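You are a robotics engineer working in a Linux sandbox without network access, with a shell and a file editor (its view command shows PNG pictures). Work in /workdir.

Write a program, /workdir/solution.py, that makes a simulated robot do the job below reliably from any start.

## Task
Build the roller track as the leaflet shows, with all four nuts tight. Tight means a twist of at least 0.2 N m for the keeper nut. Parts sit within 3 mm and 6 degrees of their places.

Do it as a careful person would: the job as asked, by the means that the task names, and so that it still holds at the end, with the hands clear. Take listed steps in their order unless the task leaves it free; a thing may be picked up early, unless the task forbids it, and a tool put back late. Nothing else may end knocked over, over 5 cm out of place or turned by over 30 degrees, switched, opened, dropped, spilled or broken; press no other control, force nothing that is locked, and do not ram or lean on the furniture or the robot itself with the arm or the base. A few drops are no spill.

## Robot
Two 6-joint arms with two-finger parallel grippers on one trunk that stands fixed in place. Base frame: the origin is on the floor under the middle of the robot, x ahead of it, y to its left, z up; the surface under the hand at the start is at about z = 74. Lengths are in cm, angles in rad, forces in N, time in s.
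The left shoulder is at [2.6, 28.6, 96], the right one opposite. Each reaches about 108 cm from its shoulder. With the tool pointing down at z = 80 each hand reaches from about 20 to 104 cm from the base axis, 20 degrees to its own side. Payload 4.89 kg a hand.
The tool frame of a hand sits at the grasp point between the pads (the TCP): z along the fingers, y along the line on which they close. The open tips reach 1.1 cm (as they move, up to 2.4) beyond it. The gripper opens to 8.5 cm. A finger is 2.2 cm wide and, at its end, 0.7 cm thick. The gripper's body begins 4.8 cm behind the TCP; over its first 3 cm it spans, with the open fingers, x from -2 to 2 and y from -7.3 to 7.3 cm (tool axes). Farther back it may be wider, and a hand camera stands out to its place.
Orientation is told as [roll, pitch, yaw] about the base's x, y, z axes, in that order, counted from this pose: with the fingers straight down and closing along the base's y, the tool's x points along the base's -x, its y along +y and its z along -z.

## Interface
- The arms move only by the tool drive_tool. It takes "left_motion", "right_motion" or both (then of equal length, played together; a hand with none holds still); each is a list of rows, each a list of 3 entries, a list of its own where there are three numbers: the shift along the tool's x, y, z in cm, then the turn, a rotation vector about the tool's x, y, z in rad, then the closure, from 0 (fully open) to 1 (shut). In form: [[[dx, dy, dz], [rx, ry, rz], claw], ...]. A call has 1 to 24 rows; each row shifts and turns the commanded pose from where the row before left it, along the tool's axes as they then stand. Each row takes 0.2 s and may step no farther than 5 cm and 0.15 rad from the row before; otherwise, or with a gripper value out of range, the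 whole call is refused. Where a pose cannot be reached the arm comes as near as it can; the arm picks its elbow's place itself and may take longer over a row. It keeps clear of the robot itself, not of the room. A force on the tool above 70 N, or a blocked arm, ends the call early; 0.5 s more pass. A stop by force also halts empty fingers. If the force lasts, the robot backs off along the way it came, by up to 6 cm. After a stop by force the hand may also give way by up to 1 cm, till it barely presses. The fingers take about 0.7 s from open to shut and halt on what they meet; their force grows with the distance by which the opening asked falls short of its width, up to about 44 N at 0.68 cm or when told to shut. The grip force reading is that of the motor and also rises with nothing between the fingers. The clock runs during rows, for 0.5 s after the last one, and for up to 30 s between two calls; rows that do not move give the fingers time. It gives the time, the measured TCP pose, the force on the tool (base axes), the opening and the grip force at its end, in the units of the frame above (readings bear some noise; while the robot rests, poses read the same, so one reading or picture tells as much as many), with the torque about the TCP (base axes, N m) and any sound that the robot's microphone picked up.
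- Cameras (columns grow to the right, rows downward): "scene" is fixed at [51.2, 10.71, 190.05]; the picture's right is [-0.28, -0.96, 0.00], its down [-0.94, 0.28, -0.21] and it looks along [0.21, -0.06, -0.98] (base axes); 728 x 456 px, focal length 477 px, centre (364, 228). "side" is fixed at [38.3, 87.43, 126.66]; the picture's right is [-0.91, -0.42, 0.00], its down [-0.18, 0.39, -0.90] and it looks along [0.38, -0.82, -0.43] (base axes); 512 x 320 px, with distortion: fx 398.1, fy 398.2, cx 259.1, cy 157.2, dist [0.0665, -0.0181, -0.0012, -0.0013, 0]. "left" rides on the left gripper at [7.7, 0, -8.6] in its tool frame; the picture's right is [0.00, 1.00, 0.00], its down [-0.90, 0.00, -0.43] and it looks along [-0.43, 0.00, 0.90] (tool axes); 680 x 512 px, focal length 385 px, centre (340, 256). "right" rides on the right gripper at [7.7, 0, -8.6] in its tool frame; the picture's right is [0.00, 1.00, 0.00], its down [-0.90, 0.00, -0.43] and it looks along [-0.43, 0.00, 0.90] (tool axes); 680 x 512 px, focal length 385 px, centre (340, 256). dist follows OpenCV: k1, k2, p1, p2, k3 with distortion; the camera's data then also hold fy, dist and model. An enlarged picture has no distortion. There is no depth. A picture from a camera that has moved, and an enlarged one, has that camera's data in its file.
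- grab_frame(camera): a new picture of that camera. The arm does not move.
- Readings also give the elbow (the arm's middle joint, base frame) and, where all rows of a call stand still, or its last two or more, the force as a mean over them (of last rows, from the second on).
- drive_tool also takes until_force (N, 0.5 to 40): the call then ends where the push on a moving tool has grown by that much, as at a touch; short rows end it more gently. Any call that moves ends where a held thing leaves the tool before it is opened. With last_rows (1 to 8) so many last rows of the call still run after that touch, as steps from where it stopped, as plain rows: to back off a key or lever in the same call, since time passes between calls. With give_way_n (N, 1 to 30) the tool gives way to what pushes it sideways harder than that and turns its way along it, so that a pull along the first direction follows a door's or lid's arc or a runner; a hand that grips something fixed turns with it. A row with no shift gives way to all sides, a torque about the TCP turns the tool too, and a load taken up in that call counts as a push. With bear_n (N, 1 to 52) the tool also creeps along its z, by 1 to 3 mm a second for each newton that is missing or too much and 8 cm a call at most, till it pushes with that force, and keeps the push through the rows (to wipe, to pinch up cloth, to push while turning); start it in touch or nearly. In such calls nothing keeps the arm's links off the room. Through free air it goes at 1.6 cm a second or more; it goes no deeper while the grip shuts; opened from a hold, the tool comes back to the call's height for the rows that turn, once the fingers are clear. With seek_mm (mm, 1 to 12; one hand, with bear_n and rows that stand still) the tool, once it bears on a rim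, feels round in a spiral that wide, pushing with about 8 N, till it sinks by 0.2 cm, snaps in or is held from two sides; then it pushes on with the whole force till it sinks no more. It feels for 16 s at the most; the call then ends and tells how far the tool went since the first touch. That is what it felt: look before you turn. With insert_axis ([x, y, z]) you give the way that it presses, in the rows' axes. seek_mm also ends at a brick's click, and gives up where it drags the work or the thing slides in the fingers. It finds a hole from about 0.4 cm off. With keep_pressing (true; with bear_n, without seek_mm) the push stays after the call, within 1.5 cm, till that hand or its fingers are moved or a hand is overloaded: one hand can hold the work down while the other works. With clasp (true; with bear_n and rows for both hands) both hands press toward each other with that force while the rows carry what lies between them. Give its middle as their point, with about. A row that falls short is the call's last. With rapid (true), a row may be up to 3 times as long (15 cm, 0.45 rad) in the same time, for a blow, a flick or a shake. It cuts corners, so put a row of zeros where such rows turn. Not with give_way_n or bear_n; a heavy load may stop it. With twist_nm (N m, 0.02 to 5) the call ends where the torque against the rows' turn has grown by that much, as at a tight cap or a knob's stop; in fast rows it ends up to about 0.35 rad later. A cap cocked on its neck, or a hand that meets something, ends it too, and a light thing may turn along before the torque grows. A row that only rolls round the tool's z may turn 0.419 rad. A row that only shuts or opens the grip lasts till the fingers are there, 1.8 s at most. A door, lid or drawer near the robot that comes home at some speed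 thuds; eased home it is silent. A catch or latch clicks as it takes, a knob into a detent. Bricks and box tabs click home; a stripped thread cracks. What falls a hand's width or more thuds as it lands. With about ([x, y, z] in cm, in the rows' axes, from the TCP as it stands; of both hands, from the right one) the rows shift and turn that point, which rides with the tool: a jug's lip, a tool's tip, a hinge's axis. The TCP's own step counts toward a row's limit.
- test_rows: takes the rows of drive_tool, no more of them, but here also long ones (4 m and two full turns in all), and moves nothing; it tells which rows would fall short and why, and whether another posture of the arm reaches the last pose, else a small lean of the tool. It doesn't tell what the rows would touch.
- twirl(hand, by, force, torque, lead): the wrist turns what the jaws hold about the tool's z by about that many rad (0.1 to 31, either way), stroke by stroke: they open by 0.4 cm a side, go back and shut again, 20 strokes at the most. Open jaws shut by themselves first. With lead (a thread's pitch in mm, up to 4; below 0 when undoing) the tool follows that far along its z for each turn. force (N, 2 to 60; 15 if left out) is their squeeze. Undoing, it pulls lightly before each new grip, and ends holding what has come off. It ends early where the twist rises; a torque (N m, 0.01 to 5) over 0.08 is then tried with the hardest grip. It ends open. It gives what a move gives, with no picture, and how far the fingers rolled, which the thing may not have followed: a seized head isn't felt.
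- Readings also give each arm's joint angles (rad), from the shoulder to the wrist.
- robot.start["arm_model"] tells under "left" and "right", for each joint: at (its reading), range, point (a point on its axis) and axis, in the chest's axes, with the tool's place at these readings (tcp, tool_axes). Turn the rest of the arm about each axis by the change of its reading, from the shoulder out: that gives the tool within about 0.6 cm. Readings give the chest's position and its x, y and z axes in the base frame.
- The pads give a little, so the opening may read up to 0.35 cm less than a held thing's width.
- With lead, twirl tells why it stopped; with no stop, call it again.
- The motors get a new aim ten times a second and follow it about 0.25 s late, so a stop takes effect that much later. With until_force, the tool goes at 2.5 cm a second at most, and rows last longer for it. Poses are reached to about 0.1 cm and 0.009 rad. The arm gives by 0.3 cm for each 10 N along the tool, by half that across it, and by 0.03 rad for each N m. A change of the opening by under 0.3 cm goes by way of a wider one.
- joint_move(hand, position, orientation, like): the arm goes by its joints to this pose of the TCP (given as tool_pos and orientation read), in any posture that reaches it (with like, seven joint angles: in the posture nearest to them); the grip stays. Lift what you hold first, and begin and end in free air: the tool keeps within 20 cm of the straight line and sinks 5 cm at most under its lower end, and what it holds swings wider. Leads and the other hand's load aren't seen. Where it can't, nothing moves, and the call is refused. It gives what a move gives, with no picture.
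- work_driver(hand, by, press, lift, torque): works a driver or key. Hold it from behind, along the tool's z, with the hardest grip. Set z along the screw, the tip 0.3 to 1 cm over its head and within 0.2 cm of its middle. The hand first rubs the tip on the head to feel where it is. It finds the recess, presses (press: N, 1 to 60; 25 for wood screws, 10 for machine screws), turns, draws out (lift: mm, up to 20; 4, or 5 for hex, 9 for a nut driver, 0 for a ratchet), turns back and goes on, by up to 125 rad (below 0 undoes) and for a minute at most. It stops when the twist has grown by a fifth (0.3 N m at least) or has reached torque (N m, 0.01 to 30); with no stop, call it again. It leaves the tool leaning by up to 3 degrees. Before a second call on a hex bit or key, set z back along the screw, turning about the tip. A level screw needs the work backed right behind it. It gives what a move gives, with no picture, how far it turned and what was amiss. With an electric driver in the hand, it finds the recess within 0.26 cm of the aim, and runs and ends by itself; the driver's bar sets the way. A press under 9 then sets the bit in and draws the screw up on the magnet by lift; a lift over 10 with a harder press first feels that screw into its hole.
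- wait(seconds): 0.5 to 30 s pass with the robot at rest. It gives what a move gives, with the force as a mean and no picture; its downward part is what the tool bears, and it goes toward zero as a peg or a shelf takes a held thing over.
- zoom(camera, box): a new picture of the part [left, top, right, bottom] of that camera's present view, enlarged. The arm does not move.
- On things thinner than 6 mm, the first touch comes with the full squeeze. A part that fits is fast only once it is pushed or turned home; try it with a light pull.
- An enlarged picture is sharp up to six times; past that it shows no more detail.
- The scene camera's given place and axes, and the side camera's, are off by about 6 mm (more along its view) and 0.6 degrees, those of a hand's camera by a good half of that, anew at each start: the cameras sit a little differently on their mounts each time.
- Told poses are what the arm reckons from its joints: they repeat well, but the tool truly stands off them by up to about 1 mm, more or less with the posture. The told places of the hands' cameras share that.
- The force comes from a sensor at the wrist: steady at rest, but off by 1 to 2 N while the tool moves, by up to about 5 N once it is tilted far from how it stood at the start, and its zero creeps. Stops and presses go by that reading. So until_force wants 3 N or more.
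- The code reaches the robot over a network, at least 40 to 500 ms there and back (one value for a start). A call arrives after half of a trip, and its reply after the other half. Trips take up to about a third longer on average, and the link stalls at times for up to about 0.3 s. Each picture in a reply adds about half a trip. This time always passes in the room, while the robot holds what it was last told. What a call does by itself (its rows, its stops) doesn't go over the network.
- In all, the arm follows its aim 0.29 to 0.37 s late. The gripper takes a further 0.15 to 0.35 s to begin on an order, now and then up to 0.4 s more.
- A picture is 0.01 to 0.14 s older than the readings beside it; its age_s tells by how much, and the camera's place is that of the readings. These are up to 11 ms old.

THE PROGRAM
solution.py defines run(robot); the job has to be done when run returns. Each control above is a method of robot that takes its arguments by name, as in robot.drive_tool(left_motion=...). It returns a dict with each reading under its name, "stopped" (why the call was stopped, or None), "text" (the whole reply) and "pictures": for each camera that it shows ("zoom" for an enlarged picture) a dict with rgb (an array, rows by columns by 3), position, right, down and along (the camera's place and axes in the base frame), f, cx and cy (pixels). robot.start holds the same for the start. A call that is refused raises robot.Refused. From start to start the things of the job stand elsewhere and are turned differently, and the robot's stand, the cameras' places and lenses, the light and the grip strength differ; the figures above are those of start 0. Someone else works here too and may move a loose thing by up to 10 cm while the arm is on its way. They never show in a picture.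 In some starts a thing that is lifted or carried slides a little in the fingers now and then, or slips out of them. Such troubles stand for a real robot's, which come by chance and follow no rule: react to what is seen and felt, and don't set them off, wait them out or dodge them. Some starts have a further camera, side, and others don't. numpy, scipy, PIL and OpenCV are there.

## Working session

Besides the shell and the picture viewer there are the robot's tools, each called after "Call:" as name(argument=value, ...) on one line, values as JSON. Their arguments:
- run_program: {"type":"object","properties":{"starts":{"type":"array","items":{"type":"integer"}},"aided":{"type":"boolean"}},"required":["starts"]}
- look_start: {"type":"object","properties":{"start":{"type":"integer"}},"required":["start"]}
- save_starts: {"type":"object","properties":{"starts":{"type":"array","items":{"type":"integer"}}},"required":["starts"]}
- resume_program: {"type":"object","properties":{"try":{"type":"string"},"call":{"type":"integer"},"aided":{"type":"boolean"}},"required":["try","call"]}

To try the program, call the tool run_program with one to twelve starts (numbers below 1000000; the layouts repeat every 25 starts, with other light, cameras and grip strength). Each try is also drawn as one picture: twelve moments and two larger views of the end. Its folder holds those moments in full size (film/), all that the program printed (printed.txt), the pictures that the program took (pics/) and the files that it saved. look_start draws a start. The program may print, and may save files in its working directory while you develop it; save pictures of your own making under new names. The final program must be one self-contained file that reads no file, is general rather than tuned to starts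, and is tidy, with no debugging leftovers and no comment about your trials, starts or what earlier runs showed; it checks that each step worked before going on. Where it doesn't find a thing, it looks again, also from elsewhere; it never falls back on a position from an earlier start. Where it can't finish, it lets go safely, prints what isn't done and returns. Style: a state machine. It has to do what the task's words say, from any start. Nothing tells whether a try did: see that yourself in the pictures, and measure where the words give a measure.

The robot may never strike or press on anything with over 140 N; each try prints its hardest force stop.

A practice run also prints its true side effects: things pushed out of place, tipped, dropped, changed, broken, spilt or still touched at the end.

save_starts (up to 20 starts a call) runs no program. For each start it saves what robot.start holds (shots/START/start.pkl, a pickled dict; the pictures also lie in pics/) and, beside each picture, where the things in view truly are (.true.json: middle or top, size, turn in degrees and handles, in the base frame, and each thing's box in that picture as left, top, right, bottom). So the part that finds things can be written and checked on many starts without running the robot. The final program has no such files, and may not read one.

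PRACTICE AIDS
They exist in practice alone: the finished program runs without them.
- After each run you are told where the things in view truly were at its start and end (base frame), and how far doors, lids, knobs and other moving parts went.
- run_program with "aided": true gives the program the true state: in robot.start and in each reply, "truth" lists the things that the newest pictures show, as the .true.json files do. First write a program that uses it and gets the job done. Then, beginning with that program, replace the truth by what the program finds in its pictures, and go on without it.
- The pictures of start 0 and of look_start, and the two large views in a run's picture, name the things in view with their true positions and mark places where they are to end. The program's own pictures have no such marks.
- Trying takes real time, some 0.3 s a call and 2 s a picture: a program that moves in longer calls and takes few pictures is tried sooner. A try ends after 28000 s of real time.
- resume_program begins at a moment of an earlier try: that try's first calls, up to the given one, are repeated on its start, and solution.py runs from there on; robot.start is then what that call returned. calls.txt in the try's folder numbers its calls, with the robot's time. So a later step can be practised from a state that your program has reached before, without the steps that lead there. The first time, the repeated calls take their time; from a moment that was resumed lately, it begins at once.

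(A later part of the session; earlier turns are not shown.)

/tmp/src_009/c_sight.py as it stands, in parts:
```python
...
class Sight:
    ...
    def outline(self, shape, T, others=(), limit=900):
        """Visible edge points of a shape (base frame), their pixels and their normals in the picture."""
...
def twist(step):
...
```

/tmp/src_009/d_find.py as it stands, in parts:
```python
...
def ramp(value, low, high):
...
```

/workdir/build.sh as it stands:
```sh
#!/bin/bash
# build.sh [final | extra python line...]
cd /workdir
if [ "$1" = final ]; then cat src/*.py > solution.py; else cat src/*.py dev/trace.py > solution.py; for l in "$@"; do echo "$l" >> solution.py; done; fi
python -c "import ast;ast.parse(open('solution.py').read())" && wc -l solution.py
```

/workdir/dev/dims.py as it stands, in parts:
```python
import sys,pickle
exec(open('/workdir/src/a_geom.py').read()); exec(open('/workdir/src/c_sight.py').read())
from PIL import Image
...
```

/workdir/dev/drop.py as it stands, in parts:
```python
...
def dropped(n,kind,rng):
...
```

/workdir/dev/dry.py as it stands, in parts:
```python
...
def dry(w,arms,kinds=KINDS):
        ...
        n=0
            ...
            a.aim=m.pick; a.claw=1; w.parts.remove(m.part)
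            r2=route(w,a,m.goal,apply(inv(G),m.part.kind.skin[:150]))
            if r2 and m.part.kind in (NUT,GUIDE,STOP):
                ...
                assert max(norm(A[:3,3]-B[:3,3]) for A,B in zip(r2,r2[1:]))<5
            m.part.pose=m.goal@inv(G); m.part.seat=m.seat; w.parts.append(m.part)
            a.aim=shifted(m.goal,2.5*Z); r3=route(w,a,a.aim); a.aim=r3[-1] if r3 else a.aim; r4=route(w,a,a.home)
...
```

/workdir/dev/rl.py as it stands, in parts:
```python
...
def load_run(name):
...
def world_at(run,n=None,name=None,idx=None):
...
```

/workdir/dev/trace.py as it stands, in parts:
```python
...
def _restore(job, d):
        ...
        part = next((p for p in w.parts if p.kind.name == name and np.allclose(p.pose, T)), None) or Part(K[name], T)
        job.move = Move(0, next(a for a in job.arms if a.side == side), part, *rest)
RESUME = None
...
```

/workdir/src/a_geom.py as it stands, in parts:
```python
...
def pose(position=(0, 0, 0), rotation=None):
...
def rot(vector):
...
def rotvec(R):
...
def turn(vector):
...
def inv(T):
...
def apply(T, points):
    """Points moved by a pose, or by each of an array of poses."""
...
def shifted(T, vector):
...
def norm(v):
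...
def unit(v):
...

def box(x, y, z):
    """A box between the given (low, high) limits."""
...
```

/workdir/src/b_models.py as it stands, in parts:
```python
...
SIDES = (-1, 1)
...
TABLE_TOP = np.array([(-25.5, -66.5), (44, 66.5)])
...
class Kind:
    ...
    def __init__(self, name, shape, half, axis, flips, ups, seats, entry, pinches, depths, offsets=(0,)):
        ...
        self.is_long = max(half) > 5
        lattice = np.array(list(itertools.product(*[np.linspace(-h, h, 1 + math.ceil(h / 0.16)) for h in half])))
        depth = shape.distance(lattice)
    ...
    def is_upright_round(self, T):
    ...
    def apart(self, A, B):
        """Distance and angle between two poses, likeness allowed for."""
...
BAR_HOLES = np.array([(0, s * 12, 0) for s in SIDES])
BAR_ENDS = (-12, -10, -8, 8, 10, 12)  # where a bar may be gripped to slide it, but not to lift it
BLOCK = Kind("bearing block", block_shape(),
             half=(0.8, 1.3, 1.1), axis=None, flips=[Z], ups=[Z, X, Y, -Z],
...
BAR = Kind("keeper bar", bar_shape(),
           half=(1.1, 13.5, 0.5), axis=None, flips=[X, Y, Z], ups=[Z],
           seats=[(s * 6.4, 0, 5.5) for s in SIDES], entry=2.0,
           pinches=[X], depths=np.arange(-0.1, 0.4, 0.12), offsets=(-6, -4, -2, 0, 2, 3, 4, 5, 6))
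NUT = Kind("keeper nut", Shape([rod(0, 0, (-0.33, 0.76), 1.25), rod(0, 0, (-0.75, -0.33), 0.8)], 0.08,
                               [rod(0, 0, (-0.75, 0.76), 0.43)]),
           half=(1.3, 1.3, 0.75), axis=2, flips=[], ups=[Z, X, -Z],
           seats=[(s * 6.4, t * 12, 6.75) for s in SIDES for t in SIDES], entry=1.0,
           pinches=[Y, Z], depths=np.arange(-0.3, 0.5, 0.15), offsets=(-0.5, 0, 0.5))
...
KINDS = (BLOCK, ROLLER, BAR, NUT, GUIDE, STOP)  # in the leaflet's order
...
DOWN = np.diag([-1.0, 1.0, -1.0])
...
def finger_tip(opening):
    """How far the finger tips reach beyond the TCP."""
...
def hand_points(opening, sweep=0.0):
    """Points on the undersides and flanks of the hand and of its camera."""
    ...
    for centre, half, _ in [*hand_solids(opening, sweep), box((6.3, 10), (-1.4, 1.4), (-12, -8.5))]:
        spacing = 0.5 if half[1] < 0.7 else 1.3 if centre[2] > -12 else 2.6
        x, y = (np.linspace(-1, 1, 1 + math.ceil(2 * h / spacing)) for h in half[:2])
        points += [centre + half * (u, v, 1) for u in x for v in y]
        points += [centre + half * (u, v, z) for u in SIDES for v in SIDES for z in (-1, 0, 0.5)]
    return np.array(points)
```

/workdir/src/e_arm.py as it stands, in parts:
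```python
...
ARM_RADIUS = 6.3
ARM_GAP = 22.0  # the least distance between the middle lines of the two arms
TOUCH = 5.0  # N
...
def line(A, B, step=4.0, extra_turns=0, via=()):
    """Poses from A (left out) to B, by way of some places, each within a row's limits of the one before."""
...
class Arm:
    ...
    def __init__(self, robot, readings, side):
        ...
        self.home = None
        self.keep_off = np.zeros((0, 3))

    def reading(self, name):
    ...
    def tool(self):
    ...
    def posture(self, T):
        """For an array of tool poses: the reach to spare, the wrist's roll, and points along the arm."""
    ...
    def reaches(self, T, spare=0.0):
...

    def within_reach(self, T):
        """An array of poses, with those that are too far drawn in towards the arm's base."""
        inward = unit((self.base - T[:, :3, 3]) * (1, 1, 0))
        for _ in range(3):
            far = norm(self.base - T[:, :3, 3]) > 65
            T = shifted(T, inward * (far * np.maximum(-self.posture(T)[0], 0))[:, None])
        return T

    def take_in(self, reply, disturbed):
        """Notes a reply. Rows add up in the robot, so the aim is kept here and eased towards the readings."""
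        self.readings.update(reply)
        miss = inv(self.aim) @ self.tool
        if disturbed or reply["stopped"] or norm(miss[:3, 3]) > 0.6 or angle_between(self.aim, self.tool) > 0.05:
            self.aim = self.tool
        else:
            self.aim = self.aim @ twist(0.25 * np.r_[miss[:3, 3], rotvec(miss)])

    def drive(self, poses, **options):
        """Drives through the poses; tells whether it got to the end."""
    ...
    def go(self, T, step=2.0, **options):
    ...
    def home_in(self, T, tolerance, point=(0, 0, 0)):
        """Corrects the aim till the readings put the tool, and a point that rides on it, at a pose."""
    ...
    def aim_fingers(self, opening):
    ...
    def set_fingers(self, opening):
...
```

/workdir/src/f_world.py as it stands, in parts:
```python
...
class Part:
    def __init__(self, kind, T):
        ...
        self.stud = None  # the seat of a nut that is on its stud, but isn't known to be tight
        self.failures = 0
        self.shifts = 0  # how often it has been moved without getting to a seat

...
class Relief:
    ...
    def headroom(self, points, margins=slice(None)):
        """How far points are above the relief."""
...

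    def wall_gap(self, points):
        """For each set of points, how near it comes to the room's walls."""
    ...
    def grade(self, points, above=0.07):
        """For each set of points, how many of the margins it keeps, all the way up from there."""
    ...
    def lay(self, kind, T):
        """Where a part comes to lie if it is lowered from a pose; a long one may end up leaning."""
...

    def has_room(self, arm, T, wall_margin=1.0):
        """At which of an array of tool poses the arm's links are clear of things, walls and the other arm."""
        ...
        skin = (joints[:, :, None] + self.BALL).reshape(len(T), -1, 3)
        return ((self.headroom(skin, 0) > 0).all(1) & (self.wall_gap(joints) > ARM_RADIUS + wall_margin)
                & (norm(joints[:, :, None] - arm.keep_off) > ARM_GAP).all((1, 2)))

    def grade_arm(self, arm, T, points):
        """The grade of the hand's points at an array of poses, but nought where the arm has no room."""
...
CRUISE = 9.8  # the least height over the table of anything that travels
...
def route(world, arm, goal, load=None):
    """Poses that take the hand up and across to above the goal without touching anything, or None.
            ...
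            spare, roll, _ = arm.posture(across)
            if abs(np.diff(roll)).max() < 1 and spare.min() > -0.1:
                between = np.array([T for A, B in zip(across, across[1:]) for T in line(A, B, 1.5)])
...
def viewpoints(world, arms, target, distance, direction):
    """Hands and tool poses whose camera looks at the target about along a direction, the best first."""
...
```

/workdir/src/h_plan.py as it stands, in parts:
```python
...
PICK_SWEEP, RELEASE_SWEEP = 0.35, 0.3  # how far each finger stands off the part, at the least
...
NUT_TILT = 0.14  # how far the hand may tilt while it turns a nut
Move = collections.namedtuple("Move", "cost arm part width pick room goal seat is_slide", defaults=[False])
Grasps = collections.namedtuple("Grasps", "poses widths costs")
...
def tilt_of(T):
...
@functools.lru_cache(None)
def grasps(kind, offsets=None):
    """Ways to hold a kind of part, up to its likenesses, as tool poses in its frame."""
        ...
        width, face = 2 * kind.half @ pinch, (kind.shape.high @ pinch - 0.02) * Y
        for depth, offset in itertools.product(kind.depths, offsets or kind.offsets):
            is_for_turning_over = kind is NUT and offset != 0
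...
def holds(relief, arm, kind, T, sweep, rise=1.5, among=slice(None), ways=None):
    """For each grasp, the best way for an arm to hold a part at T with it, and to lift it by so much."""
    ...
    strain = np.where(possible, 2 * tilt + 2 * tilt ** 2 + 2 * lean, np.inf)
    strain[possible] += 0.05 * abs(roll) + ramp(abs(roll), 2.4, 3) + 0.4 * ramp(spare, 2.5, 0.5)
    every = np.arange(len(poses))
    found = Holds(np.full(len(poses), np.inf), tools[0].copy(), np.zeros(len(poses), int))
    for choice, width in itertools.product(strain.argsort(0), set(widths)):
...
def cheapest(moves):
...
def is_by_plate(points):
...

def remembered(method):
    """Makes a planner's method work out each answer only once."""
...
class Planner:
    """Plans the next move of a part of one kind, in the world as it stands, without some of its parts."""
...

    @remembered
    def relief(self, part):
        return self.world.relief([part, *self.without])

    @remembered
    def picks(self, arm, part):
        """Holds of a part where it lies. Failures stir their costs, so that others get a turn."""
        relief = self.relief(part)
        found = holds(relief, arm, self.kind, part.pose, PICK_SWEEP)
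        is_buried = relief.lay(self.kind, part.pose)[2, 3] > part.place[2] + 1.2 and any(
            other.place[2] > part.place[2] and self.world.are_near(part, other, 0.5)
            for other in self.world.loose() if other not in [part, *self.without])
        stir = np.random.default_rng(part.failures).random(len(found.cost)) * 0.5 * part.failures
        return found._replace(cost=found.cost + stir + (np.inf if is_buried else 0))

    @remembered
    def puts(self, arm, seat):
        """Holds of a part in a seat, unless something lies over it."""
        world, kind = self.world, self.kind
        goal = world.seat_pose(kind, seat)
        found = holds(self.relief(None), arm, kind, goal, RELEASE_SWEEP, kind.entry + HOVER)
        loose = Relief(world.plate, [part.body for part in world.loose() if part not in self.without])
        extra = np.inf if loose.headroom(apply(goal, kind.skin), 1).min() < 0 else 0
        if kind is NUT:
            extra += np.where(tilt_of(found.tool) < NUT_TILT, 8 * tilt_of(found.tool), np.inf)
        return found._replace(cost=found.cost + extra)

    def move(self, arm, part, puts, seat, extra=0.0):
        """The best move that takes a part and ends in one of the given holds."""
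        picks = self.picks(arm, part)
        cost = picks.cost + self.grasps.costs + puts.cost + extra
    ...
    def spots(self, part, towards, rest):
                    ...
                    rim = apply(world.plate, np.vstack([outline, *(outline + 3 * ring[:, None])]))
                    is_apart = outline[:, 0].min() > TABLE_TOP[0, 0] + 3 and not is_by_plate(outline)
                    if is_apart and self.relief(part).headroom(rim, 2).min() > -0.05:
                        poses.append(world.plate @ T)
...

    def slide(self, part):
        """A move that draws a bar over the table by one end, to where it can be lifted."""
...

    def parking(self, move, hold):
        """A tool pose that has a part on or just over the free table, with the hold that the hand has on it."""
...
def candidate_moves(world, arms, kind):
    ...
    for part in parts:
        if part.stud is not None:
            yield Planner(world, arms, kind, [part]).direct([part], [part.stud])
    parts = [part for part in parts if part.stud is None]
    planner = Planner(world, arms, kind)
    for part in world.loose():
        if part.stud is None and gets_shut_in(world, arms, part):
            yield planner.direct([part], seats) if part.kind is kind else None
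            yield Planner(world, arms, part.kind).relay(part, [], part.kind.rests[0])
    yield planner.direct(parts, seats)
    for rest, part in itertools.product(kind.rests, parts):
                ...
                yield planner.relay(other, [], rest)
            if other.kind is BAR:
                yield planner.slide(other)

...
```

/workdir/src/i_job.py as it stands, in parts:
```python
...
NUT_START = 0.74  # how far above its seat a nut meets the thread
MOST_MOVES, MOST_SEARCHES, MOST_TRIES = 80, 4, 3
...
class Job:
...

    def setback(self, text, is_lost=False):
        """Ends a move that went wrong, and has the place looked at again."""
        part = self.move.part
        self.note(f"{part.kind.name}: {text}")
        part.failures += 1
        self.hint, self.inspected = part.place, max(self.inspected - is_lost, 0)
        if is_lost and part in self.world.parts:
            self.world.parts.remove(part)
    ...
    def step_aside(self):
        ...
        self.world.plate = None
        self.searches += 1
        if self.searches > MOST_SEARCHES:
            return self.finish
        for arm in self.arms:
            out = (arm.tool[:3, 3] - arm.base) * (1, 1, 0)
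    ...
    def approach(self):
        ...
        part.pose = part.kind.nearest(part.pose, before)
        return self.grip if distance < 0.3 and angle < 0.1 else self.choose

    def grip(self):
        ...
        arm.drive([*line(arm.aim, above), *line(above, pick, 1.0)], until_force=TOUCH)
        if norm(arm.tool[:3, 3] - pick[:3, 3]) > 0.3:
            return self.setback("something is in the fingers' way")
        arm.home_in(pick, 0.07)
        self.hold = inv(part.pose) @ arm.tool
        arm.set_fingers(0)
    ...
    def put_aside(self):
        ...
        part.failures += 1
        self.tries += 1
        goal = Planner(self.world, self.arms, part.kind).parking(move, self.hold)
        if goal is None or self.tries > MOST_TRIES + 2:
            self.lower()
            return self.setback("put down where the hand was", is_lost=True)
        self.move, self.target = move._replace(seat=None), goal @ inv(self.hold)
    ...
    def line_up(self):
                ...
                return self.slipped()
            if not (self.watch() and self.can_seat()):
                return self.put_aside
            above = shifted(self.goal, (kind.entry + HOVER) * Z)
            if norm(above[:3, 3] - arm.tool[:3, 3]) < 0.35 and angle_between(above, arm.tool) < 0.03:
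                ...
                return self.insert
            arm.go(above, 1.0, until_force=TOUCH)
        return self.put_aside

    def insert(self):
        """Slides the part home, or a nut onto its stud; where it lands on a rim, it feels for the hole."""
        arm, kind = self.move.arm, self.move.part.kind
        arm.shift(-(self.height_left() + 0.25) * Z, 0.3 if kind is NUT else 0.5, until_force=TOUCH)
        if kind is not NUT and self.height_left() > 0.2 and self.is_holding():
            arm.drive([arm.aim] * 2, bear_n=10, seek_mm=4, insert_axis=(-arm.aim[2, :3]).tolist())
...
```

```bash
cd /workdir && tail -18 runs/012_start4/trace.txt | head -9 | cut -c1-330; cd dev; cat > w5.py <<'E'
from rl import *
run=load_run('012_start4'); w,arms,d=world_at(run,name='_experiment'); a=arms[0]
a.readings.update(run['replies'][-1][2]); a.aim=a.tool
vp=viewpoints(w,[a],np.array([38.1,-62.6,75.1]),25,-Z); print(len(vp))
a.aim_fingers(8.5)
print([route(w,a,T) is not None for _,T in vp[:8]], route(w,a,a.aim) is not None, a.posture(a.aim[None])[:2], w.relief().wall_gap(a.posture(a.aim[None])[2]))
print(a.aim, w.relief().grade(apply(shifted(np.array([a.aim]*8),np.arange(8)[:,None]*Z),hand_points(8.5)),0.5))
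E
OPENBLAS_NUM_THREADS=1 timeout 100 python w5.py
```

```text
  #36 drive_tool l rows 24 claw 0.0 {} t=90.0 pos [39.0, 54.6, 107.53] F [-0.1, 0.4, -0.1] M [-0.07, -0.01, -0.01] op 8.53  
  #37 drive_tool l rows 4 claw 0.0 {} t=91.5 pos [35.22, 66.41, 110.05] F [0.4, -0.1, -0.3] M [0.01, 0.04, -0.01] op 8.53  
  #38 drive_tool r rows 8 claw 1.0 {} t=93.9 pos [38.16, -62.54, 84.84] F [0.4, -1.0, 0.1] M [0.14, 0.06, 0.02] op 0.0  
  #39 drive_tool r rows 6 claw 1.0 {'until_force': 5.0} t=97.6 pos [38.15, -62.63, 78.59] F [1.4, -0.5, 1.6] M [0.05, 0.14, 0.01] op 0.0 stopped in row 6 (right hand): the force on the tool changed by as much as was asked; the commanded pose now lies on the row's line, as far along as the tool got {'stopped in row 6 (right hand)
  #40 drive_tool r rows 7 claw 1.0 {'bear_n': 8} t=99.7 pos [35.33, -62.67, 78.58] F [3.5, -0.7, 7.9] M [0.13, 0.07, 0.0] op 0.0  
  #41 drive_tool r rows 2 claw 1.0 {} t=100.9 pos [35.17, -62.59, 81.3] F [0.7, 0.0, 0.2] M [0.0, 0.1, 0.0] op 0.0  
    recognise bearing block False [38.09, -62.54, 75.12] moved [0.026, 0.0] merit 0.0
Traceback (most recent call last):
  File "solution.py", line 2073, in run
68
[False, False, False, False, False, False, False, False] False (array([-3.083]), array([-0.433])) [21.614]
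[[ -0.842   0.539   0.003  35.17 ]
 [  0.539   0.842   0.001 -62.59 ]
 [ -0.002   0.003  -1.     81.3  ]
 [  0.      0.      0.      1.   ]] [3 3 3 3 3 3 3 3]
```

```bash
cd /workdir && n=$(grep -n "didn't get tight" runs/011_start79/trace.txt | head -1 | cut -d: -f1); sed -n "$((n-22)),$((n))p" runs/011_start79/trace.txt | grep -v grab_frame | sed -e 's/ M \[[^]]*\]//; s/the commanded pose now.*//' | cut -c1-330; grep -m4 twirl runs/011_start79/trace.txt | sed -e 's/ M \[[^]]*\]//' | cut -c1-300
```

```text
  #357 drive_tool r rows 6 claw 0.47 {'until_force': 5.0} t=1064.0 pos [26.66, -73.13, 76.71] F [0.5, -0.1, 0.4] op 4.52  
    home_in [0.005, -0.007, -0.078] -> [0.005, -0.007, -0.078] [-0.0034, -0.0043, -0.0015]
  #358 drive_tool r rows 1 claw 1.0 {} t=1065.7 pos [26.66, -73.12, 76.7] F [0.8, 0.1, 0.5] op 2.42  
[358] carry
  #359 drive_tool r rows 16 claw 1.0 {} t=1069.8 pos [63.48, -66.23, 86.52] F [0.9, -0.3, -0.5] op 2.42  
[359] line_up
    held keeper nut 0.89 shift [-0.2, -0.006, 0.483] turn [0.01, -0.007, 0.004]
  #361 drive_tool r rows 2 claw 1.0 {'until_force': 5.0} t=1072.1 pos [63.37, -66.25, 84.62] F [0.8, 0.1, -0.6] op 2.42  
    held keeper nut 0.88 shift [-0.002, -0.001, 0.005] turn [0.002, -0.0, 0.003]
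  #363 drive_tool r rows 1 claw 1.0 {'until_force': 5.0} t=1073.9 pos [63.36, -66.13, 84.53] F [0.5, -0.4, -0.4] op 2.42  
  #364 drive_tool r rows 1 claw 1.0 {'until_force': 5.0} t=1075.0 pos [63.38, -66.25, 84.6] F [0.6, -0.3, -0.5] op 2.42  
  #365 drive_tool r rows 1 claw 1.0 {'until_force': 5.0} t=1076.0 pos [63.27, -66.24, 84.57] F [0.7, 0.1, -0.5] op 2.42  
    home_in [-0.047, 0.035, -0.052] -> [0.053, 0.025, -0.002] [-0.0005, -0.0022, -0.0009]
[365] insert
  #366 drive_tool r rows 6 claw 1.0 {'until_force': 5.0} t=1077.9 pos [63.36, -66.23, 83.83] F [1.0, 0.5, 0.9] op 2.42 stopped in row 5 (right hand): the force on the tool changed by as much as was asked; 
  #367 drive_tool r rows 1 claw 1.0 {} t=1079.0 pos [63.36, -66.23, 83.83] F [1.0, 0.1, 0.0] op 2.42  
    inserted, left 0.61
[367] tighten
  #368 twirl r rows 0 claw  {'hand': 'right', 'by': 25, 'torque': 0.35, 'lead': 1.25} t=1143.7 pos [63.46, -66.36, 83.75] F [0.7, -0.1, -0.4] op 3.63  {'fingers rolled': 18.151, 'strokes': 7}
  #369 twirl r rows 0 claw  {'hand': 'right', 'by': 25, 'torque': 0.35, 'lead': 1.25} t=1172.7 pos [63.7, -66.61, 84.29] F [0.4, 0.3, -0.2] op 0.0 the grip shut on nothing {'fingers rolled': 2.269, 'strokes': 2}
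* 1173 keeper nut: it didn't get tight
  #330 twirl r rows 0 claw  {'hand': 'right', 'by': 25, 'torque': 0.35, 'lead': 1.25} t=763.1 pos [71.23, -40.09, 83.06] F [0.7, 0.2, -0.5] op 3.98  {'fingers rolled': 19.373, 'strokes': 7}
  #331 twirl r rows 0 claw  {'hand': 'right', 'by': 25, 'torque': 0.35, 'lead': 1.25} t=825.6 pos [71.25, -40.09, 82.82] F [0.5, 0.3, -0.4] op 3.82  {'fingers rolled': 15.708, 'strokes': 6}
  #332 twirl r rows 0 claw  {'hand': 'right', 'by': 25, 'torque': 0.35, 'lead': 1.25} t=851.3 pos [71.23, -40.13, 82.82] F [0.5, 0.1, 0.1] op 3.74 the twist at the wrist rose to the torque asked for {'fingers rolled': 2.496, 'strokes': 3}
  #349 twirl r rows 0 claw  {'hand': 'right', 'by': 25, 'torque': 0.35, 'lead': 1.25} t=945.9 pos [80.41, -49.16, 82.8] F [0.8, -0.4, 0.1] op 3.71  {'fingers rolled': 18.675, 'strokes': 7}
```

```bash
cd /workdir && cp -r src /tmp/src_011 && python - <<'E'
import re
def sub(f,a,b):
    s=open(f).read(); assert s.count(a)==1,(f,a,s.count(a)); open(f,'w').write(s.replace(a,b))
b='src/b_models.py'
sub(b,'''BAR_ENDS = (-12, -10, -8, 8, 10, 12)  # where a bar may be gripped to slide it, but not to lift it
''','')
sub(b,'''        spacing = 0.5 if half[1] < 0.7 else 1.3 if centre[2] > -12 else 2.6
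        x, y = (np.linspace(-1, 1, 1 + math.ceil(2 * h / spacing)) for h in half[:2])
        points += [centre + half * (u, v, 1) for u in x for v in y]
        points += [centre + half * (u, v, z) for u in SIDES for v in SIDES for z in (-1, 0, 0.5)]
''','''        coarse = 1.4 if centre[2] > -12 else 2.6
        fine = 0.5 if half[1] < 0.7 else coarse
        underside = itertools.product(ticks(half[0], fine), ticks(half[1], fine), half[2:])
        flanks = [p for p in itertools.product(*[ticks(h, coarse) for h in half]) if (np.abs(p) == half)[:2].any()]
        points += [centre + p for p in {*underside, *flanks}]
''')
sub(b,'''lattice = np.array(list(itertools.product(*[np.linspace(-h, h, 1 + math.ceil(h / 0.16)) for h in half])))''',
      '''lattice = np.array(list(itertools.product(*[ticks(h, 0.32) for h in half])))''')
sub('src/a_geom.py','''def box(x, y, z):''','''def ticks(half, spacing):
    """Evenly spread values from -half to half, at most so far apart."""
    return np.linspace(-half, half, 1 + math.ceil(2 * half / spacing))


def box(x, y, z):''')
e='src/e_arm.py'
sub(e,'ARM_GAP = 22.0','ARM_GAP = 21.0')
sub(e,'''        self.keep_off = np.zeros((0, 3))
''','''        self.keep_off = np.zeros((0, 3))  # points along the other arm, where it rests
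        self.troubles = []  # tool poses at which something went wrong
''')
sub(e,'''    def within_reach(self, T):''','''    def distrust(self, T):
        """A cost for each of an array of poses, for being like those that gave trouble; twice bars them."""
        gaps = [T - trouble for trouble in self.troubles]
        likeness = sum((np.exp(-norm(gap[..., :3, 3] / 2) ** 2 - 4 * (gap[..., :3, :3] ** 2).sum((-1, -2)))
                        for gap in gaps), np.zeros(T.shape[:-2]))
        return np.where(likeness > 1.5, np.inf, 2 * likeness)

    def within_reach(self, T):''')
sub(e,'''        self.readings.update(reply)
        miss = inv(self.aim) @ self.tool
''','''        before = self.tool
        self.readings.update(reply)
        miss = inv(self.aim) @ self.tool
''')
sub(e,'''            self.aim = self.aim @ twist(0.25 * np.r_[miss[:3, 3], rotvec(miss)])''',
'''            share = 0.25 + 0.6 * ramp(norm((self.tool - before)[:3, 3]), 5, 35)
            self.aim = self.aim @ twist(np.r_[share * miss[:3, 3], 0.25 * rotvec(miss)])''')
f='src/f_world.py'
sub(f,'''        self.failures = 0
''','')
sub(f,'def has_room(self, arm, T, wall_margin=1.0):','def has_room(self, arm, T, margin=1.3):')
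sub(f,'ARM_RADIUS + wall_margin)','ARM_RADIUS + margin)')
sub(f,'> ARM_GAP).all','> ARM_GAP + margin).all')
sub(f,'spare.min() > -0.1:','spare.min() > min(spare[0], 0) - 0.1:')
h='src/h_plan.py'
sub(h,'''Move = collections.namedtuple("Move", "cost arm part width pick room goal seat is_slide", defaults=[False])''',
'''DRAGGED = 0.0  # the width of the grip that stands for dragging a part under the shut fingers
Move = collections.namedtuple("Move", "cost arm part width pick room goal seat")''')
sub(h,'def grasps(kind, offsets=None):','def grasps(kind):')
sub(h,'offsets or kind.offsets','kind.offsets')
sub(h,'''    strain[possible] += 0.05 * abs(roll) + ramp(abs(roll), 2.4, 3) + 0.4 * ramp(spare, 2.5, 0.5)
''','''    strain[possible] += 0.05 * abs(roll) + ramp(abs(roll), 2.4, 3) + 0.4 * ramp(spare, 2.5, 0.5)
    strain[possible] += arm.distrust(tools[possible])
''')
sub(h,'''        """Holds of a part where it lies. Failures stir their costs, so that others get a turn."""''','''        """Holds of a part where it lies, unless another lies on it."""''')
sub(h,'''        stir = np.random.default_rng(part.failures).random(len(found.cost)) * 0.5 * part.failures
        return found._replace(cost=found.cost + stir + (np.inf if is_buried else 0))''','''        return found._replace(cost=found.cost + (np.inf if is_buried else 0))''')
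s=open(h).read()
i=s.index('    def slide(self, part):'); j=s.index('    def parking(')
s=s[:i]+'''    def drag(self, part):
        """A move that draws a part along under the shut fingers, to where it can be picked up."""
        kind, relief = self.kind, self.relief(part)
        core = kind.skin[:200] * (1 - 0.33 / kind.half)
        is_rolling = kind.axis is not None and not kind.is_upright_round(part.pose)
        moves = []
        for offset, angle in itertools.product((0, -6, 6, -11, 11) if kind is BAR else (0,), np.arange(16) * np.pi / 8):
            direction = self.world.plate[:3, :3] @ rot(angle * Z)[0]
            spot = top_of(part, offset)
            for length in (2, 4, 7, 11, 16, 22):
                path = np.arange(0.5, length + 0.1, 0.5)
                poses = trail(part.pose, offset, spot, direction, path)
                points = apply(poses, core)
                if relief.headroom(points, 0).min() < 0 or not relief.is_on_table(points[-1]):
                    break
                move = self.stroke(part, spot, path[:, None] * direction)
                end = relief.lay(kind, poses[-1])
                later = min((holds(relief, arm, kind, end, 2 * PICK_SWEEP).cost + self.grasps.costs).min()
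                            for arm in self.arms) if move else 0
                if np.isfinite(later):
                    roll = 3 * norm(np.cross(direction, part.pose[:3, kind.axis])) if is_rolling else 0
                    moves.append(move and move._replace(cost=move.cost + later + roll + 0.15 * length))
                    break
        return cheapest(moves)

    def stroke(self, part, spot, shifts):
        """The best move that puts the shut fingers on a spot and takes them along a path."""
        relief, points = self.relief(part), hand_points(DRAGGED)
        tools = np.array([pose(spot, rot(yaw * Z) @ rot(tilt * Y) @ DOWN) @ pose((-1.1 * np.sign(tilt), 0, -finger_tip(0)))
                          for yaw in np.arange(16) * np.pi / 8 for tilt in np.arange(-6, 7) * 0.15])
        moves = []
        for arm in self.arms:
            cost = 3 * tilt_of(tools) + 0.1 * abs(arm.posture(tools)[1]) + arm.distrust(tools)
            possible = arm.reaches(shifted(tools, 2 * Z), 0.2) & arm.reaches(shifted(tools, shifts[-1] + Z), 0.2)
            for shift in (*shifts[::-2], 0 * Z, CRUISE * Z):
                if possible.any():
                    room = relief.grade_arm(arm, arm.within_reach(shifted(tools[possible], shift)), points)
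                    cost[possible] += (room < 2) / len(shifts)
                    possible[possible] = room > 0
            moves += [Move(cost[k], arm, part, DRAGGED, tools[k], 0, shifted(tools[k], shifts[-1]), None)
                      for k in np.flatnonzero(possible)]
        return cheapest(moves)

'''+s[j:]
open(h,'w').write(s)
sub(h,'''def remembered(method):''','''def top_of(part, offset):
    """The middle of a part's top, or of a bar's top so far along it."""
    points = part.kind.shape.corners @ part.pose[:3, :3].T
    height = part.kind.half[2] if part.kind is BAR else points[:, 2].max()
    return apply(part.pose, offset * Y) + height * Z


def trail(T, offset, spot, direction, path):
    """Poses of a part that is dragged by a spot; where that is off its middle, the far end trails behind."""
    lead = np.sign(offset) * T[:3, 1] if offset else direction
    angle = math.atan2(np.cross(lead, direction)[2], lead @ direction)
    turns = angle - 2 * np.arctan(math.tan(angle / 2) * np.exp(-path / (abs(offset) + BAR.half[1])))
    return np.array([pose(spot + gone * direction, rot(a * Z)) @ shifted(T, -spot) for gone, a in zip(path, turns)])


def remembered(method):''')
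sub(h,'''            if other.kind is BAR:
                yield planner.slide(other)''','''            yield planner.drag(other)''')
sub(h,'''is_apart = outline[:, 0].min() > TABLE_TOP[0, 0] + 3 and not is_by_plate(outline)
                    if is_apart and self.relief(part).headroom(rim, 2).min() > -0.05:''','''if relief.is_on_table(rim) and relief.headroom(rim, 2).min() > -0.05 and not is_by_plate(outline):''')
sub(h,'''        world, kind = self.world, self.kind
        cells = np.array''','''        world, kind, relief = self.world, self.kind, self.relief(part)
        cells = np.array''')
sub(f,'''    def wall_gap(self, points):''','''    def is_on_table(self, points):
        flat = apply(self.back, points)[:, :2]
        return ((flat > TABLE_TOP[0]) & (flat < TABLE_TOP[1])).all()

    def wall_gap(self, points):''')
j='src/i_job.py'
sub(j,'''    def setback(self, text, is_lost=False):
        """Ends a move that went wrong, and has the place looked at again."""
        part = self.move.part
        self.note(f"{part.kind.name}: {text}")
        part.failures += 1
''','''    def setback(self, text, is_lost=False):
        """Ends a move that went wrong, and has the place looked at again."""
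        part = self.move.part
        self.note(f"{part.kind.name}: {text}")
        if not is_lost:
            self.move.arm.troubles.append(self.move.pick)
''')
sub(j,'''            self.searches += 1
            return self.search if''','''            self.searches += 1
            for arm in self.arms:
                arm.troubles.clear()
            return self.search if''')
sub(j,'''        return self.grip if distance < 0.3 and angle < 0.1 else self.choose
''','''        if distance > 0.3 or angle > 0.1:
            return self.choose
        return self.drag if move.width == DRAGGED else self.grip

    def drag(self):
        """Presses the shut fingers on the part and draws it along, then has it looked at again."""
        move = self.move
        arm, part, press = move.arm, move.part, move.part.pose @ self.hold
        arm.set_fingers(0)
        above = shifted(press, 2 * Z)
        arm.drive([*line(arm.aim, above), *line(above, shifted(press, -0.6 * Z), 0.5)], until_force=TOUCH)
        if arm.tool[2, 3] - press[2, 3] > 0.7:
            return self.setback("something is in the fingers' way")
        arm.shift((move.goal - move.pick)[:3, 3], 0.6, bear_n=10, insert_axis=(-arm.aim[2, :3]).tolist())
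        arm.shift(Z)
        arm.troubles.append(move.pick)
        part.pose = self.target
        part.shifts += 1
        self.withdraw()
        self.note(f"{part.kind.name} dragged clear")
        self.hint = part.place
        return self.search
''')
sub(j,'''        if norm(arm.tool[:3, 3] - pick[:3, 3]) > 0.3:
            return self.setback("something is in the fingers' way")
        arm.home_in(pick, 0.07)
''','''        if not self.readings["stopped"]:
            arm.home_in(pick, 0.07)
        if norm(arm.tool[:3, 3] - pick[:3, 3]) > 0.3:
            return self.setback("something is in the fingers' way")
''')
sub(j,'''        if part.stud is not None:
            return self.tighten
        return self.slide if self.move.is_slide else self.carry

    def slide(self):
        """Draws the part over the table."""
        self.move.arm.go(self.target @ self.hold, 1.0, until_force=3 * TOUCH)
        return self.let_go
''','''        return self.carry if part.stud is None else self.tighten
''')
sub(j,'''        part.failures += 1
        self.tries += 1
''','''        self.tries += 1
''')
sub(j,'''        arm.shift(-(self.height_left() + 0.25) * Z, 0.3 if kind is NUT else 0.5, until_force=TOUCH)
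''','''        for _ in range(3):
            before = self.height_left()
            arm.shift(-(before + 0.25) * Z, 0.3 if kind is NUT else 0.5, until_force=TOUCH)
            if self.height_left() < 0.2 + NUT_START * (kind is NUT) or self.height_left() > before - 0.15:
                break
''')
sub(j,'''        self.tries += 1
        return self.line_up if self.tries < MOST_TRIES else self.put_aside''','''        self.tries += 1
        if self.tries < MOST_TRIES:
            return self.line_up
        arm.troubles.append(self.move.goal)
        return self.put_aside''')
E
grep -n "failures\|is_slide" src/*.py dev/trace.py dev/rl.py dev/dry.py dev/drop.py dev/reg.py
```

```text
dev/trace.py:73:    return dict(plate=w.plate, leaflet=w.leaflet, parts=[(p.kind.name, p.pose, p.seat, p.failures) for p in w.parts], studs=[p.stud for p in w.parts], target=job.target, counts=(job.inspected, job.hint, job.tries), shifts=[p.shifts for p in w.parts], arms=[(a.side, a.mount, a.tint, a.home, a.keep_off, a.claw) for a in job.arms], hold=job.hold,
dev/trace.py:78:    for name, T, seat, failures in d['parts']:
dev/trace.py:79:        p = Part(K[name], T); p.seat = seat; p.failures = failures; w.parts.append(p)
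dev/rl.py:11:        p=Part(KIND[nm],T); p.seat=seat; p.failures=f; w.parts.append(p)
dev/dry.py:56:                out.append(f"{m.part.kind.name.split()[1][:3]}>{'SLIDE' if m.is_slide else m.seat}{a.side[0]} c{m.cost:.1f} t{tiltdeg(m.pick)}/{tiltdeg(m.goal)} r{m.room}"+(f' NOROUTE{bad}' if bad else ''))
```

```bash
cd /workdir && python - <<'E'
def sub(f,a,b):
    s=open(f).read(); assert s.count(a)==1,(f,a,s.count(a)); open(f,'w').write(s.replace(a,b))
sub('dev/trace.py','p.seat, p.failures)','p.seat, 0)')
sub('dev/trace.py','job.move = Move(0, next(a for a in job.arms if a.side == side), part, *rest)','job.move = Move(0, next(a for a in job.arms if a.side == side), part, *rest[:5])')
sub('dev/dry.py',"'SLIDE' if m.is_slide else m.seat","'DRAG'+str(((m.goal-m.pick)[:3,3]@w.plate[:3,:3])[:2].round()) if m.width==0 else m.seat")
sub('dev/dry.py',"r2=route(w,a,m.goal,apply(inv(G),m.part.kind.skin[:150]))","r2=route(w,a,m.goal,apply(inv(G),m.part.kind.skin[:150])) if m.width else []")
sub('dev/dry.py',"m.part.pose=m.goal@inv(G); m.part.seat=m.seat; w.parts.append(m.part)","""if m.width==0:
                k=m.part.kind; spot=apply(m.pick,(0,0,finger_tip(0))); off=apply(inv(m.part.pose),spot)[1] if k is BAR else 0; off=off if abs(off)>3 else 0; dd=(m.goal-m.pick)[:3,3]
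                m.part.pose=w.relief().lay(k,trail(m.part.pose,off,spot,unit(dd),np.array([norm(dd)]))[0])
            else: m.part.pose=m.goal@inv(G)
            m.part.seat=m.seat; w.parts.append(m.part)""")
j='src/i_job.py'
sub(j,'''            if not (self.watch() and self.can_seat()):
                return self.put_aside
''','''            if not self.watch():
                break
            if not self.can_seat():
                return self.put_aside
''')
sub(j,'''            arm.go(above, 1.0, until_force=TOUCH)
        return self.put_aside
''','''            arm.go(above, 1.0, until_force=TOUCH)
        arm.troubles.append(self.move.goal)
        return self.put_aside
''')
E
cd dev; cat > w6.py <<'E'
from dry import *
run=load_run('011_start75'); w,arms,d=world_at(run,name='finish')
for a in arms: a.aim=a.home; a.readings[a.side+'_opening']=4
print(len(hand_points(0.0)),len(hand_points(2.2,0.35)))
print(dry(w,arms))
E
OPENBLAS_NUM_THREADS=1 timeout 300 python w6.py
```

```text
514 526
['bar>DRAG[ -4. -10.]r c8.4 t17/17 r0', 'bar>Noner c8.8 t15/15 r2', 'nut>Noner c4.9 t3/3 r3', '2s']
```

```bash
cd /workdir/dev && (OPENBLAS_NUM_THREADS=1 timeout 550 python drop.py 3 24 > /tmp/d3.txt 2>&1 &  OPENBLAS_NUM_THREADS=1 timeout 550 python drop.py 0 40 > /tmp/d0.txt 2>&1; wait; grep -h "NO PLAN\|NOROUTE\|failed\|DRAG\|Error" /tmp/d0.txt /tmp/d3.txt | cut -c1-220)
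```

```text
14 [2.  8.8 1.8] up [1. 0. 0.] x [ 0. -0.  1.] bar>Noner c2.9 t0/0 r2 | blo>DRAG[-1. -1.]l c1.1 t0/0 r0 | blo>Nonel c9.4 t30/60 r2 | 4s 7s
18 [ 1.5 15.7  2.1] up [-0.  0. -1.] x [-0.7 -0.7 -0. ] blo>DRAG[-2. -4.]l c1.9 t9/9 r0 | rol>Noner c1.3 t0/0 r3 | blo>Nonel c18.5 t30/60 r1 | blo>3r c9.1 t60/30 r3 | 5s 11s
35 [-13.8  20.6   1.3] up [-0.  1.  0.] x [ 0.6  0.8 -0. ] bar>Noner c4.1 t8/7 r2 | blo>Nonel c9.6 t37/53 r3 NOROUTE3 | 1s 3s
bearing block failed 1 of 40
2 [ 3.1 -3.5  1.8] up [-0.  0. -1.] x [-0.4 -0.9 -0. ] NO PLAN keeper nut [1] [array([ 3., -3.,  2.])] | 2s 2s
6 [11.4 30.5  0.8] up [-0.  0. -1.] x [-0.2  1.  -0. ] nut>DRAG[2. 0.]l c5.4 t17/17 r0 | rol>Nonel c2.3 t8/8 r3 | nut>Nonel c8.7 t45/45 r3 | nut>Noner c1.0 t0/0 r3 | nut>Noner c10.5 t60/30 r3 | 10s 18s
8 [ -9.2 -13.9   1.3] up [1. 0. 0.] x [0. 0. 1.] nut>DRAG[-1. -2.]r c3.0 t0/0 r0 | nut>Noner c2.3 t18/0 r2 | nut>Noner c10.4 t60/30 r3 | 7s 11s
14 [9.  9.  1.3] up [ 1. -0.  0.] x [-0.  0.  1.] NO PLAN keeper nut [2] [array([9., 9., 1.])] | 1s 1s
17 [ 1.1 23.4  0.8] up [-0.  0. -1.] x [-1.  -0.1 -0. ] nut>DRAG[1. 2.]l c2.8 t0/0 r0 | nut>Noner c8.5 t45/45 r3 | nut>Nonel c0.9 t0/0 r3 | nut>Nonel c10.7 t60/30 r3 | 7s 19s
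keeper nut failed 3 of 24
```

```bash
cd /workdir && python - <<'E'
h='src/h_plan.py'
s=open(h).read()
i=s.index('    def drag(self, part):'); j=s.index('    def stroke(')
s=s[:i]+'''    def drag(self, part):
        """A move that draws a part along under the shut fingers, to where it can be picked up."""
        kind, relief = self.kind, self.relief(part)
        core = kind.skin[:200] * (1 - 0.33 / kind.half)
        is_rolling = kind.axis is not None and not kind.is_upright_round(part.pose)
        moves = []
        for offset, angle in itertools.product((0, -6, 6, -11, 11) if kind is BAR else (0,), np.arange(16) * np.pi / 8):
            direction, spot = self.world.plate[:3, :3] @ rot(angle * Z)[0], top_of(part, offset)
            risk = 3 * norm(np.cross(direction, part.pose[:3, kind.axis])) if is_rolling else 0
            for length in (1.5, 2, 2.5, 3, 4, 5.5, 8, 11, 16, 22):
                path = np.arange(0.5, length + 0.1, 0.5)
                poses = trail(part.pose, offset, spot, direction, path)
                points = apply(poses, core)
                is_open = relief.headroom(points, 0).min() > 0 and relief.is_on_table(points[-1])
                move = self.stroke(part, spot, path[:, None] * direction) if is_open else None
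                if move is None:
                    break
                picks = [holds(relief, arm, kind, relief.lay(kind, poses[-1]), PICK_SWEEP) for arm in self.arms]
                later = min((found.cost + self.grasps.costs).min() for found in picks)
                moves.append(move._replace(cost=move.cost + 2 * later + risk + 0.15 * length))
                if max(found.room.max() for found in picks) == 3:
                    break
        return cheapest(moves)

'''+s[j:]
open(h,'w').write(s)
E
cd dev; cat > w7.py <<'E'
from drop import *
kind=KINDS[int(sys.argv[1])]
for seed in map(int,sys.argv[2:]):
    rng=np.random.default_rng(seed); n=int(rng.integers(20)); w,arms,part=dropped(n,kind,rng)
    L0=inv(w.plate)@part.pose; print(seed,n,w.plate[:3,3].round(),L0[:3,3].round(1),'up',L0[2,:3].round(1),'z',L0[:3,2].round(1))
    p=Planner(w,arms,kind); print(' stroke',[p.stroke(part,top_of(part,0)+dx*w.plate[:3,0],np.zeros((1,3))) is not None for dx in (0,0.3,0.6,1.0)])
    t0=time.time(); print(' ',dry(w,arms,[kind]),round(time.time()-t0))
E
OPENBLAS_NUM_THREADS=1 timeout 300 python w7.py 3 2 14 20 6
```

```text
2 16 [85.  0. 74.] [ 3.1 -3.5  1.8] up [-0.  0. -1.] z [ 0.  0. -1.]
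 stroke [False, False, False, False]
  ['NO PLAN keeper nut [1] [array([ 3., -3.,  2.])]', '3s'] 3
14 3 [85.  0. 74.] [9.  9.  1.3] up [ 1. -0.  0.] z [ 0.9 -0.5  0. ]
 stroke [False, False, False, False]
  ['NO PLAN keeper nut [2] [array([9., 9., 1.])]', '1s'] 1
20 17 [ 85. -10.  74.] [  1.9 -12.9   1.8] up [-0.  0. -1.] z [-0.  0. -1.]
 stroke [False, False, False, False]
  ['nut>Noner c8.3 t38/38 r1', 'nut>Noner c8.4 t45/45 r3', 'nut>Noner c0.7 t0/0 r3', 'nut>Noner c11.0 t53/38 r2', '9s'] 19
6 8 [ 85. -20.  74.] [11.4 30.5  0.8] up [-0.  0. -1.] z [ 0. -0. -1.]
 stroke [True, True, True, True]
  ['nut>DRAG[-2.  2.]l c8.4 t17/17 r0', 'rol>Nonel c2.6 t8/8 r3', 'nut>Noner c8.5 t45/45 r3', 'nut>Nonel c0.9 t0/0 r3', 'nut>Nonel c10.7 t60/30 r3', '14s'] 26
```

```bash
cd /workdir && python - <<'E'
h='src/h_plan.py'
s=open(h).read()
i=s.index('    def stroke('); j=s.index('    def parking(')
s=s[:i]+'''    @remembered
    def presses(self, arm, part, offset):
        """The best tool poses that put the shut fingers' lowest edge on a part's top, and their costs."""
        tilts = [0 * Z] + [tilt * rot(k * np.pi / 4 * Z)[0] for tilt in (0.06, 0.13, 0.25, 0.4, 0.6, 0.8) for k in range(8)]
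        turns = self.world.plate[:3, :3] @ [rot(tilt) @ rot(k * np.pi / 8 * Z) @ DOWN for tilt in tilts for k in range(16)]
        edges = np.clip(-5 * turns[:, 2], -1, 1) * (1.1, 0.7, 0) + finger_tip(0) * Z
        tools = np.array([pose(top_of(part, offset) - R @ edge, R) for R, edge in zip(turns, edges)])
        cost = 3 * tilt_of(tools) + 0.1 * abs(arm.posture(tools)[1]) + arm.distrust(tools)
        cost += sum(self.tightness(arm, part, shifted(tools, rise * Z)) for rise in (0, 1))
        cost[~self.relief(part).has_room(arm, arm.within_reach(shifted(tools, CRUISE * Z)))] = np.inf
        keep = np.argsort(cost)[:min(40, np.isfinite(cost).sum())]
        return tools[keep], cost[keep]

    def tightness(self, arm, part, tools):
        """A cost for how little room the shut hand has at each of an array of poses."""
        room = self.relief(part).grade_arm(arm, tools, hand_points(DRAGGED)) * arm.reaches(tools, 0.2)
        return np.array([np.inf, 0.5, 0.1, 0])[room]

    def stroke(self, part, offset, shifts):
        """The best move that presses on a part and takes the fingers along a path."""
        moves = []
        for arm in self.arms:
            tools, cost = self.presses(arm, part, offset)
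            if len(tools):
                cost = cost + np.max([self.tightness(arm, part, shifted(tools, shift)) for shift in shifts[::-2]], 0)
                tool = tools[cost.argmin()]
                moves.append(Move(cost.min(), arm, part, DRAGGED, tool, 0, shifted(tool, shifts[-1]), None))
        return cheapest(moves)

'''+s[j:]
s=s.replace('''            direction, spot = self.world.plate[:3, :3] @ rot(angle * Z)[0], top_of(part, offset)
''','''            direction = self.world.plate[:3, :3] @ rot(angle * Z)[0]
''').replace('trail(part.pose, offset, spot, direction, path)','trail(part, offset, direction, path)').replace('self.stroke(part, spot, path','self.stroke(part, offset, path')
s=s.replace('''def trail(T, offset, spot, direction, path):
    """Poses of a part that is dragged by a spot; where that is off its middle, the far end trails behind."""
    lead''','''def trail(part, offset, direction, path):
    """Poses of a part that is dragged by a spot; where that is off its middle, the far end trails behind."""
    T, spot = part.pose, top_of(part, offset)
    lead''')
open(h,'w').write(s)
s=open('dev/dry.py').read().replace('trail(m.part.pose,off,spot,unit(dd)','trail(m.part,off,unit(dd)'); open('dev/dry.py','w').write(s)
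E
cd dev; sed -i "s/print(' stroke'.*/print(' presses',[len(p.presses(a,part,0)[0]) for a in arms])/" w7.py
OPENBLAS_NUM_THREADS=1 timeout 300 python w7.py 3 2 14 20 6;OPENBLAS_NUM_THREADS=1 timeout 300 python w6.py
```

```text
2 16 [85.  0. 74.] [ 3.1 -3.5  1.8] up [-0.  0. -1.] z [ 0.  0. -1.]
 presses [4, 2]
  ['NO PLAN keeper nut [1] [array([ 3., -3.,  2.])]', '6s'] 6
14 3 [85.  0. 74.] [9.  9.  1.3] up [ 1. -0.  0.] z [ 0.9 -0.5  0. ]
 presses [0, 10]
  ['nut>DRAG[ 3. -0.]l c10.7 t14/14 r0', 'nut>Nonel c4.9 t19/15 r2', 'nut>Noner c0.7 t0/0 r3', 'nut>Noner c10.8 t60/30 r3', '10s'] 23
20 17 [ 85. -10.  74.] [  1.9 -12.9   1.8] up [-0.  0. -1.] z [-0.  0. -1.]
 presses [40, 0]
  ['nut>Noner c8.3 t38/38 r1', 'nut>Noner c8.4 t45/45 r3', 'nut>Noner c0.7 t0/0 r3', 'nut>Noner c11.0 t53/38 r2', '10s'] 23
6 8 [ 85. -20.  74.] [11.4 30.5  0.8] up [-0.  0. -1.] z [ 0. -0. -1.]
 presses [0, 40]
  ['nut>DRAG[-2.  2.]l c8.2 t14/14 r0', 'rol>Nonel c2.6 t8/8 r3', 'nut>Noner c8.5 t45/45 r3', 'nut>Nonel c0.9 t0/0 r3', 'nut>Nonel c10.7 t60/30 r3', '15s'] 35
514 526
['bar>DRAG[-8. 20.]l c12.9 t34/34 r0', 'nut>Noner c4.9 t3/3 r3', '12s']
```

```bash
cd /workdir && sed -i 's/move.cost + 2 \* later + risk + 0.15 \* length/move.cost + later + risk + 0.25 * length/' src/h_plan.py && cd dev && OPENBLAS_NUM_THREADS=1 timeout 300 python w6.py && cd .. && ./build.sh
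```

```text
514 526
['bar>DRAG[ -4. -10.]r c9.1 t23/23 r0', 'bar>Noner c8.8 t15/15 r2', 'nut>Noner c4.9 t3/3 r3', '10s']
2170 solution.py
```

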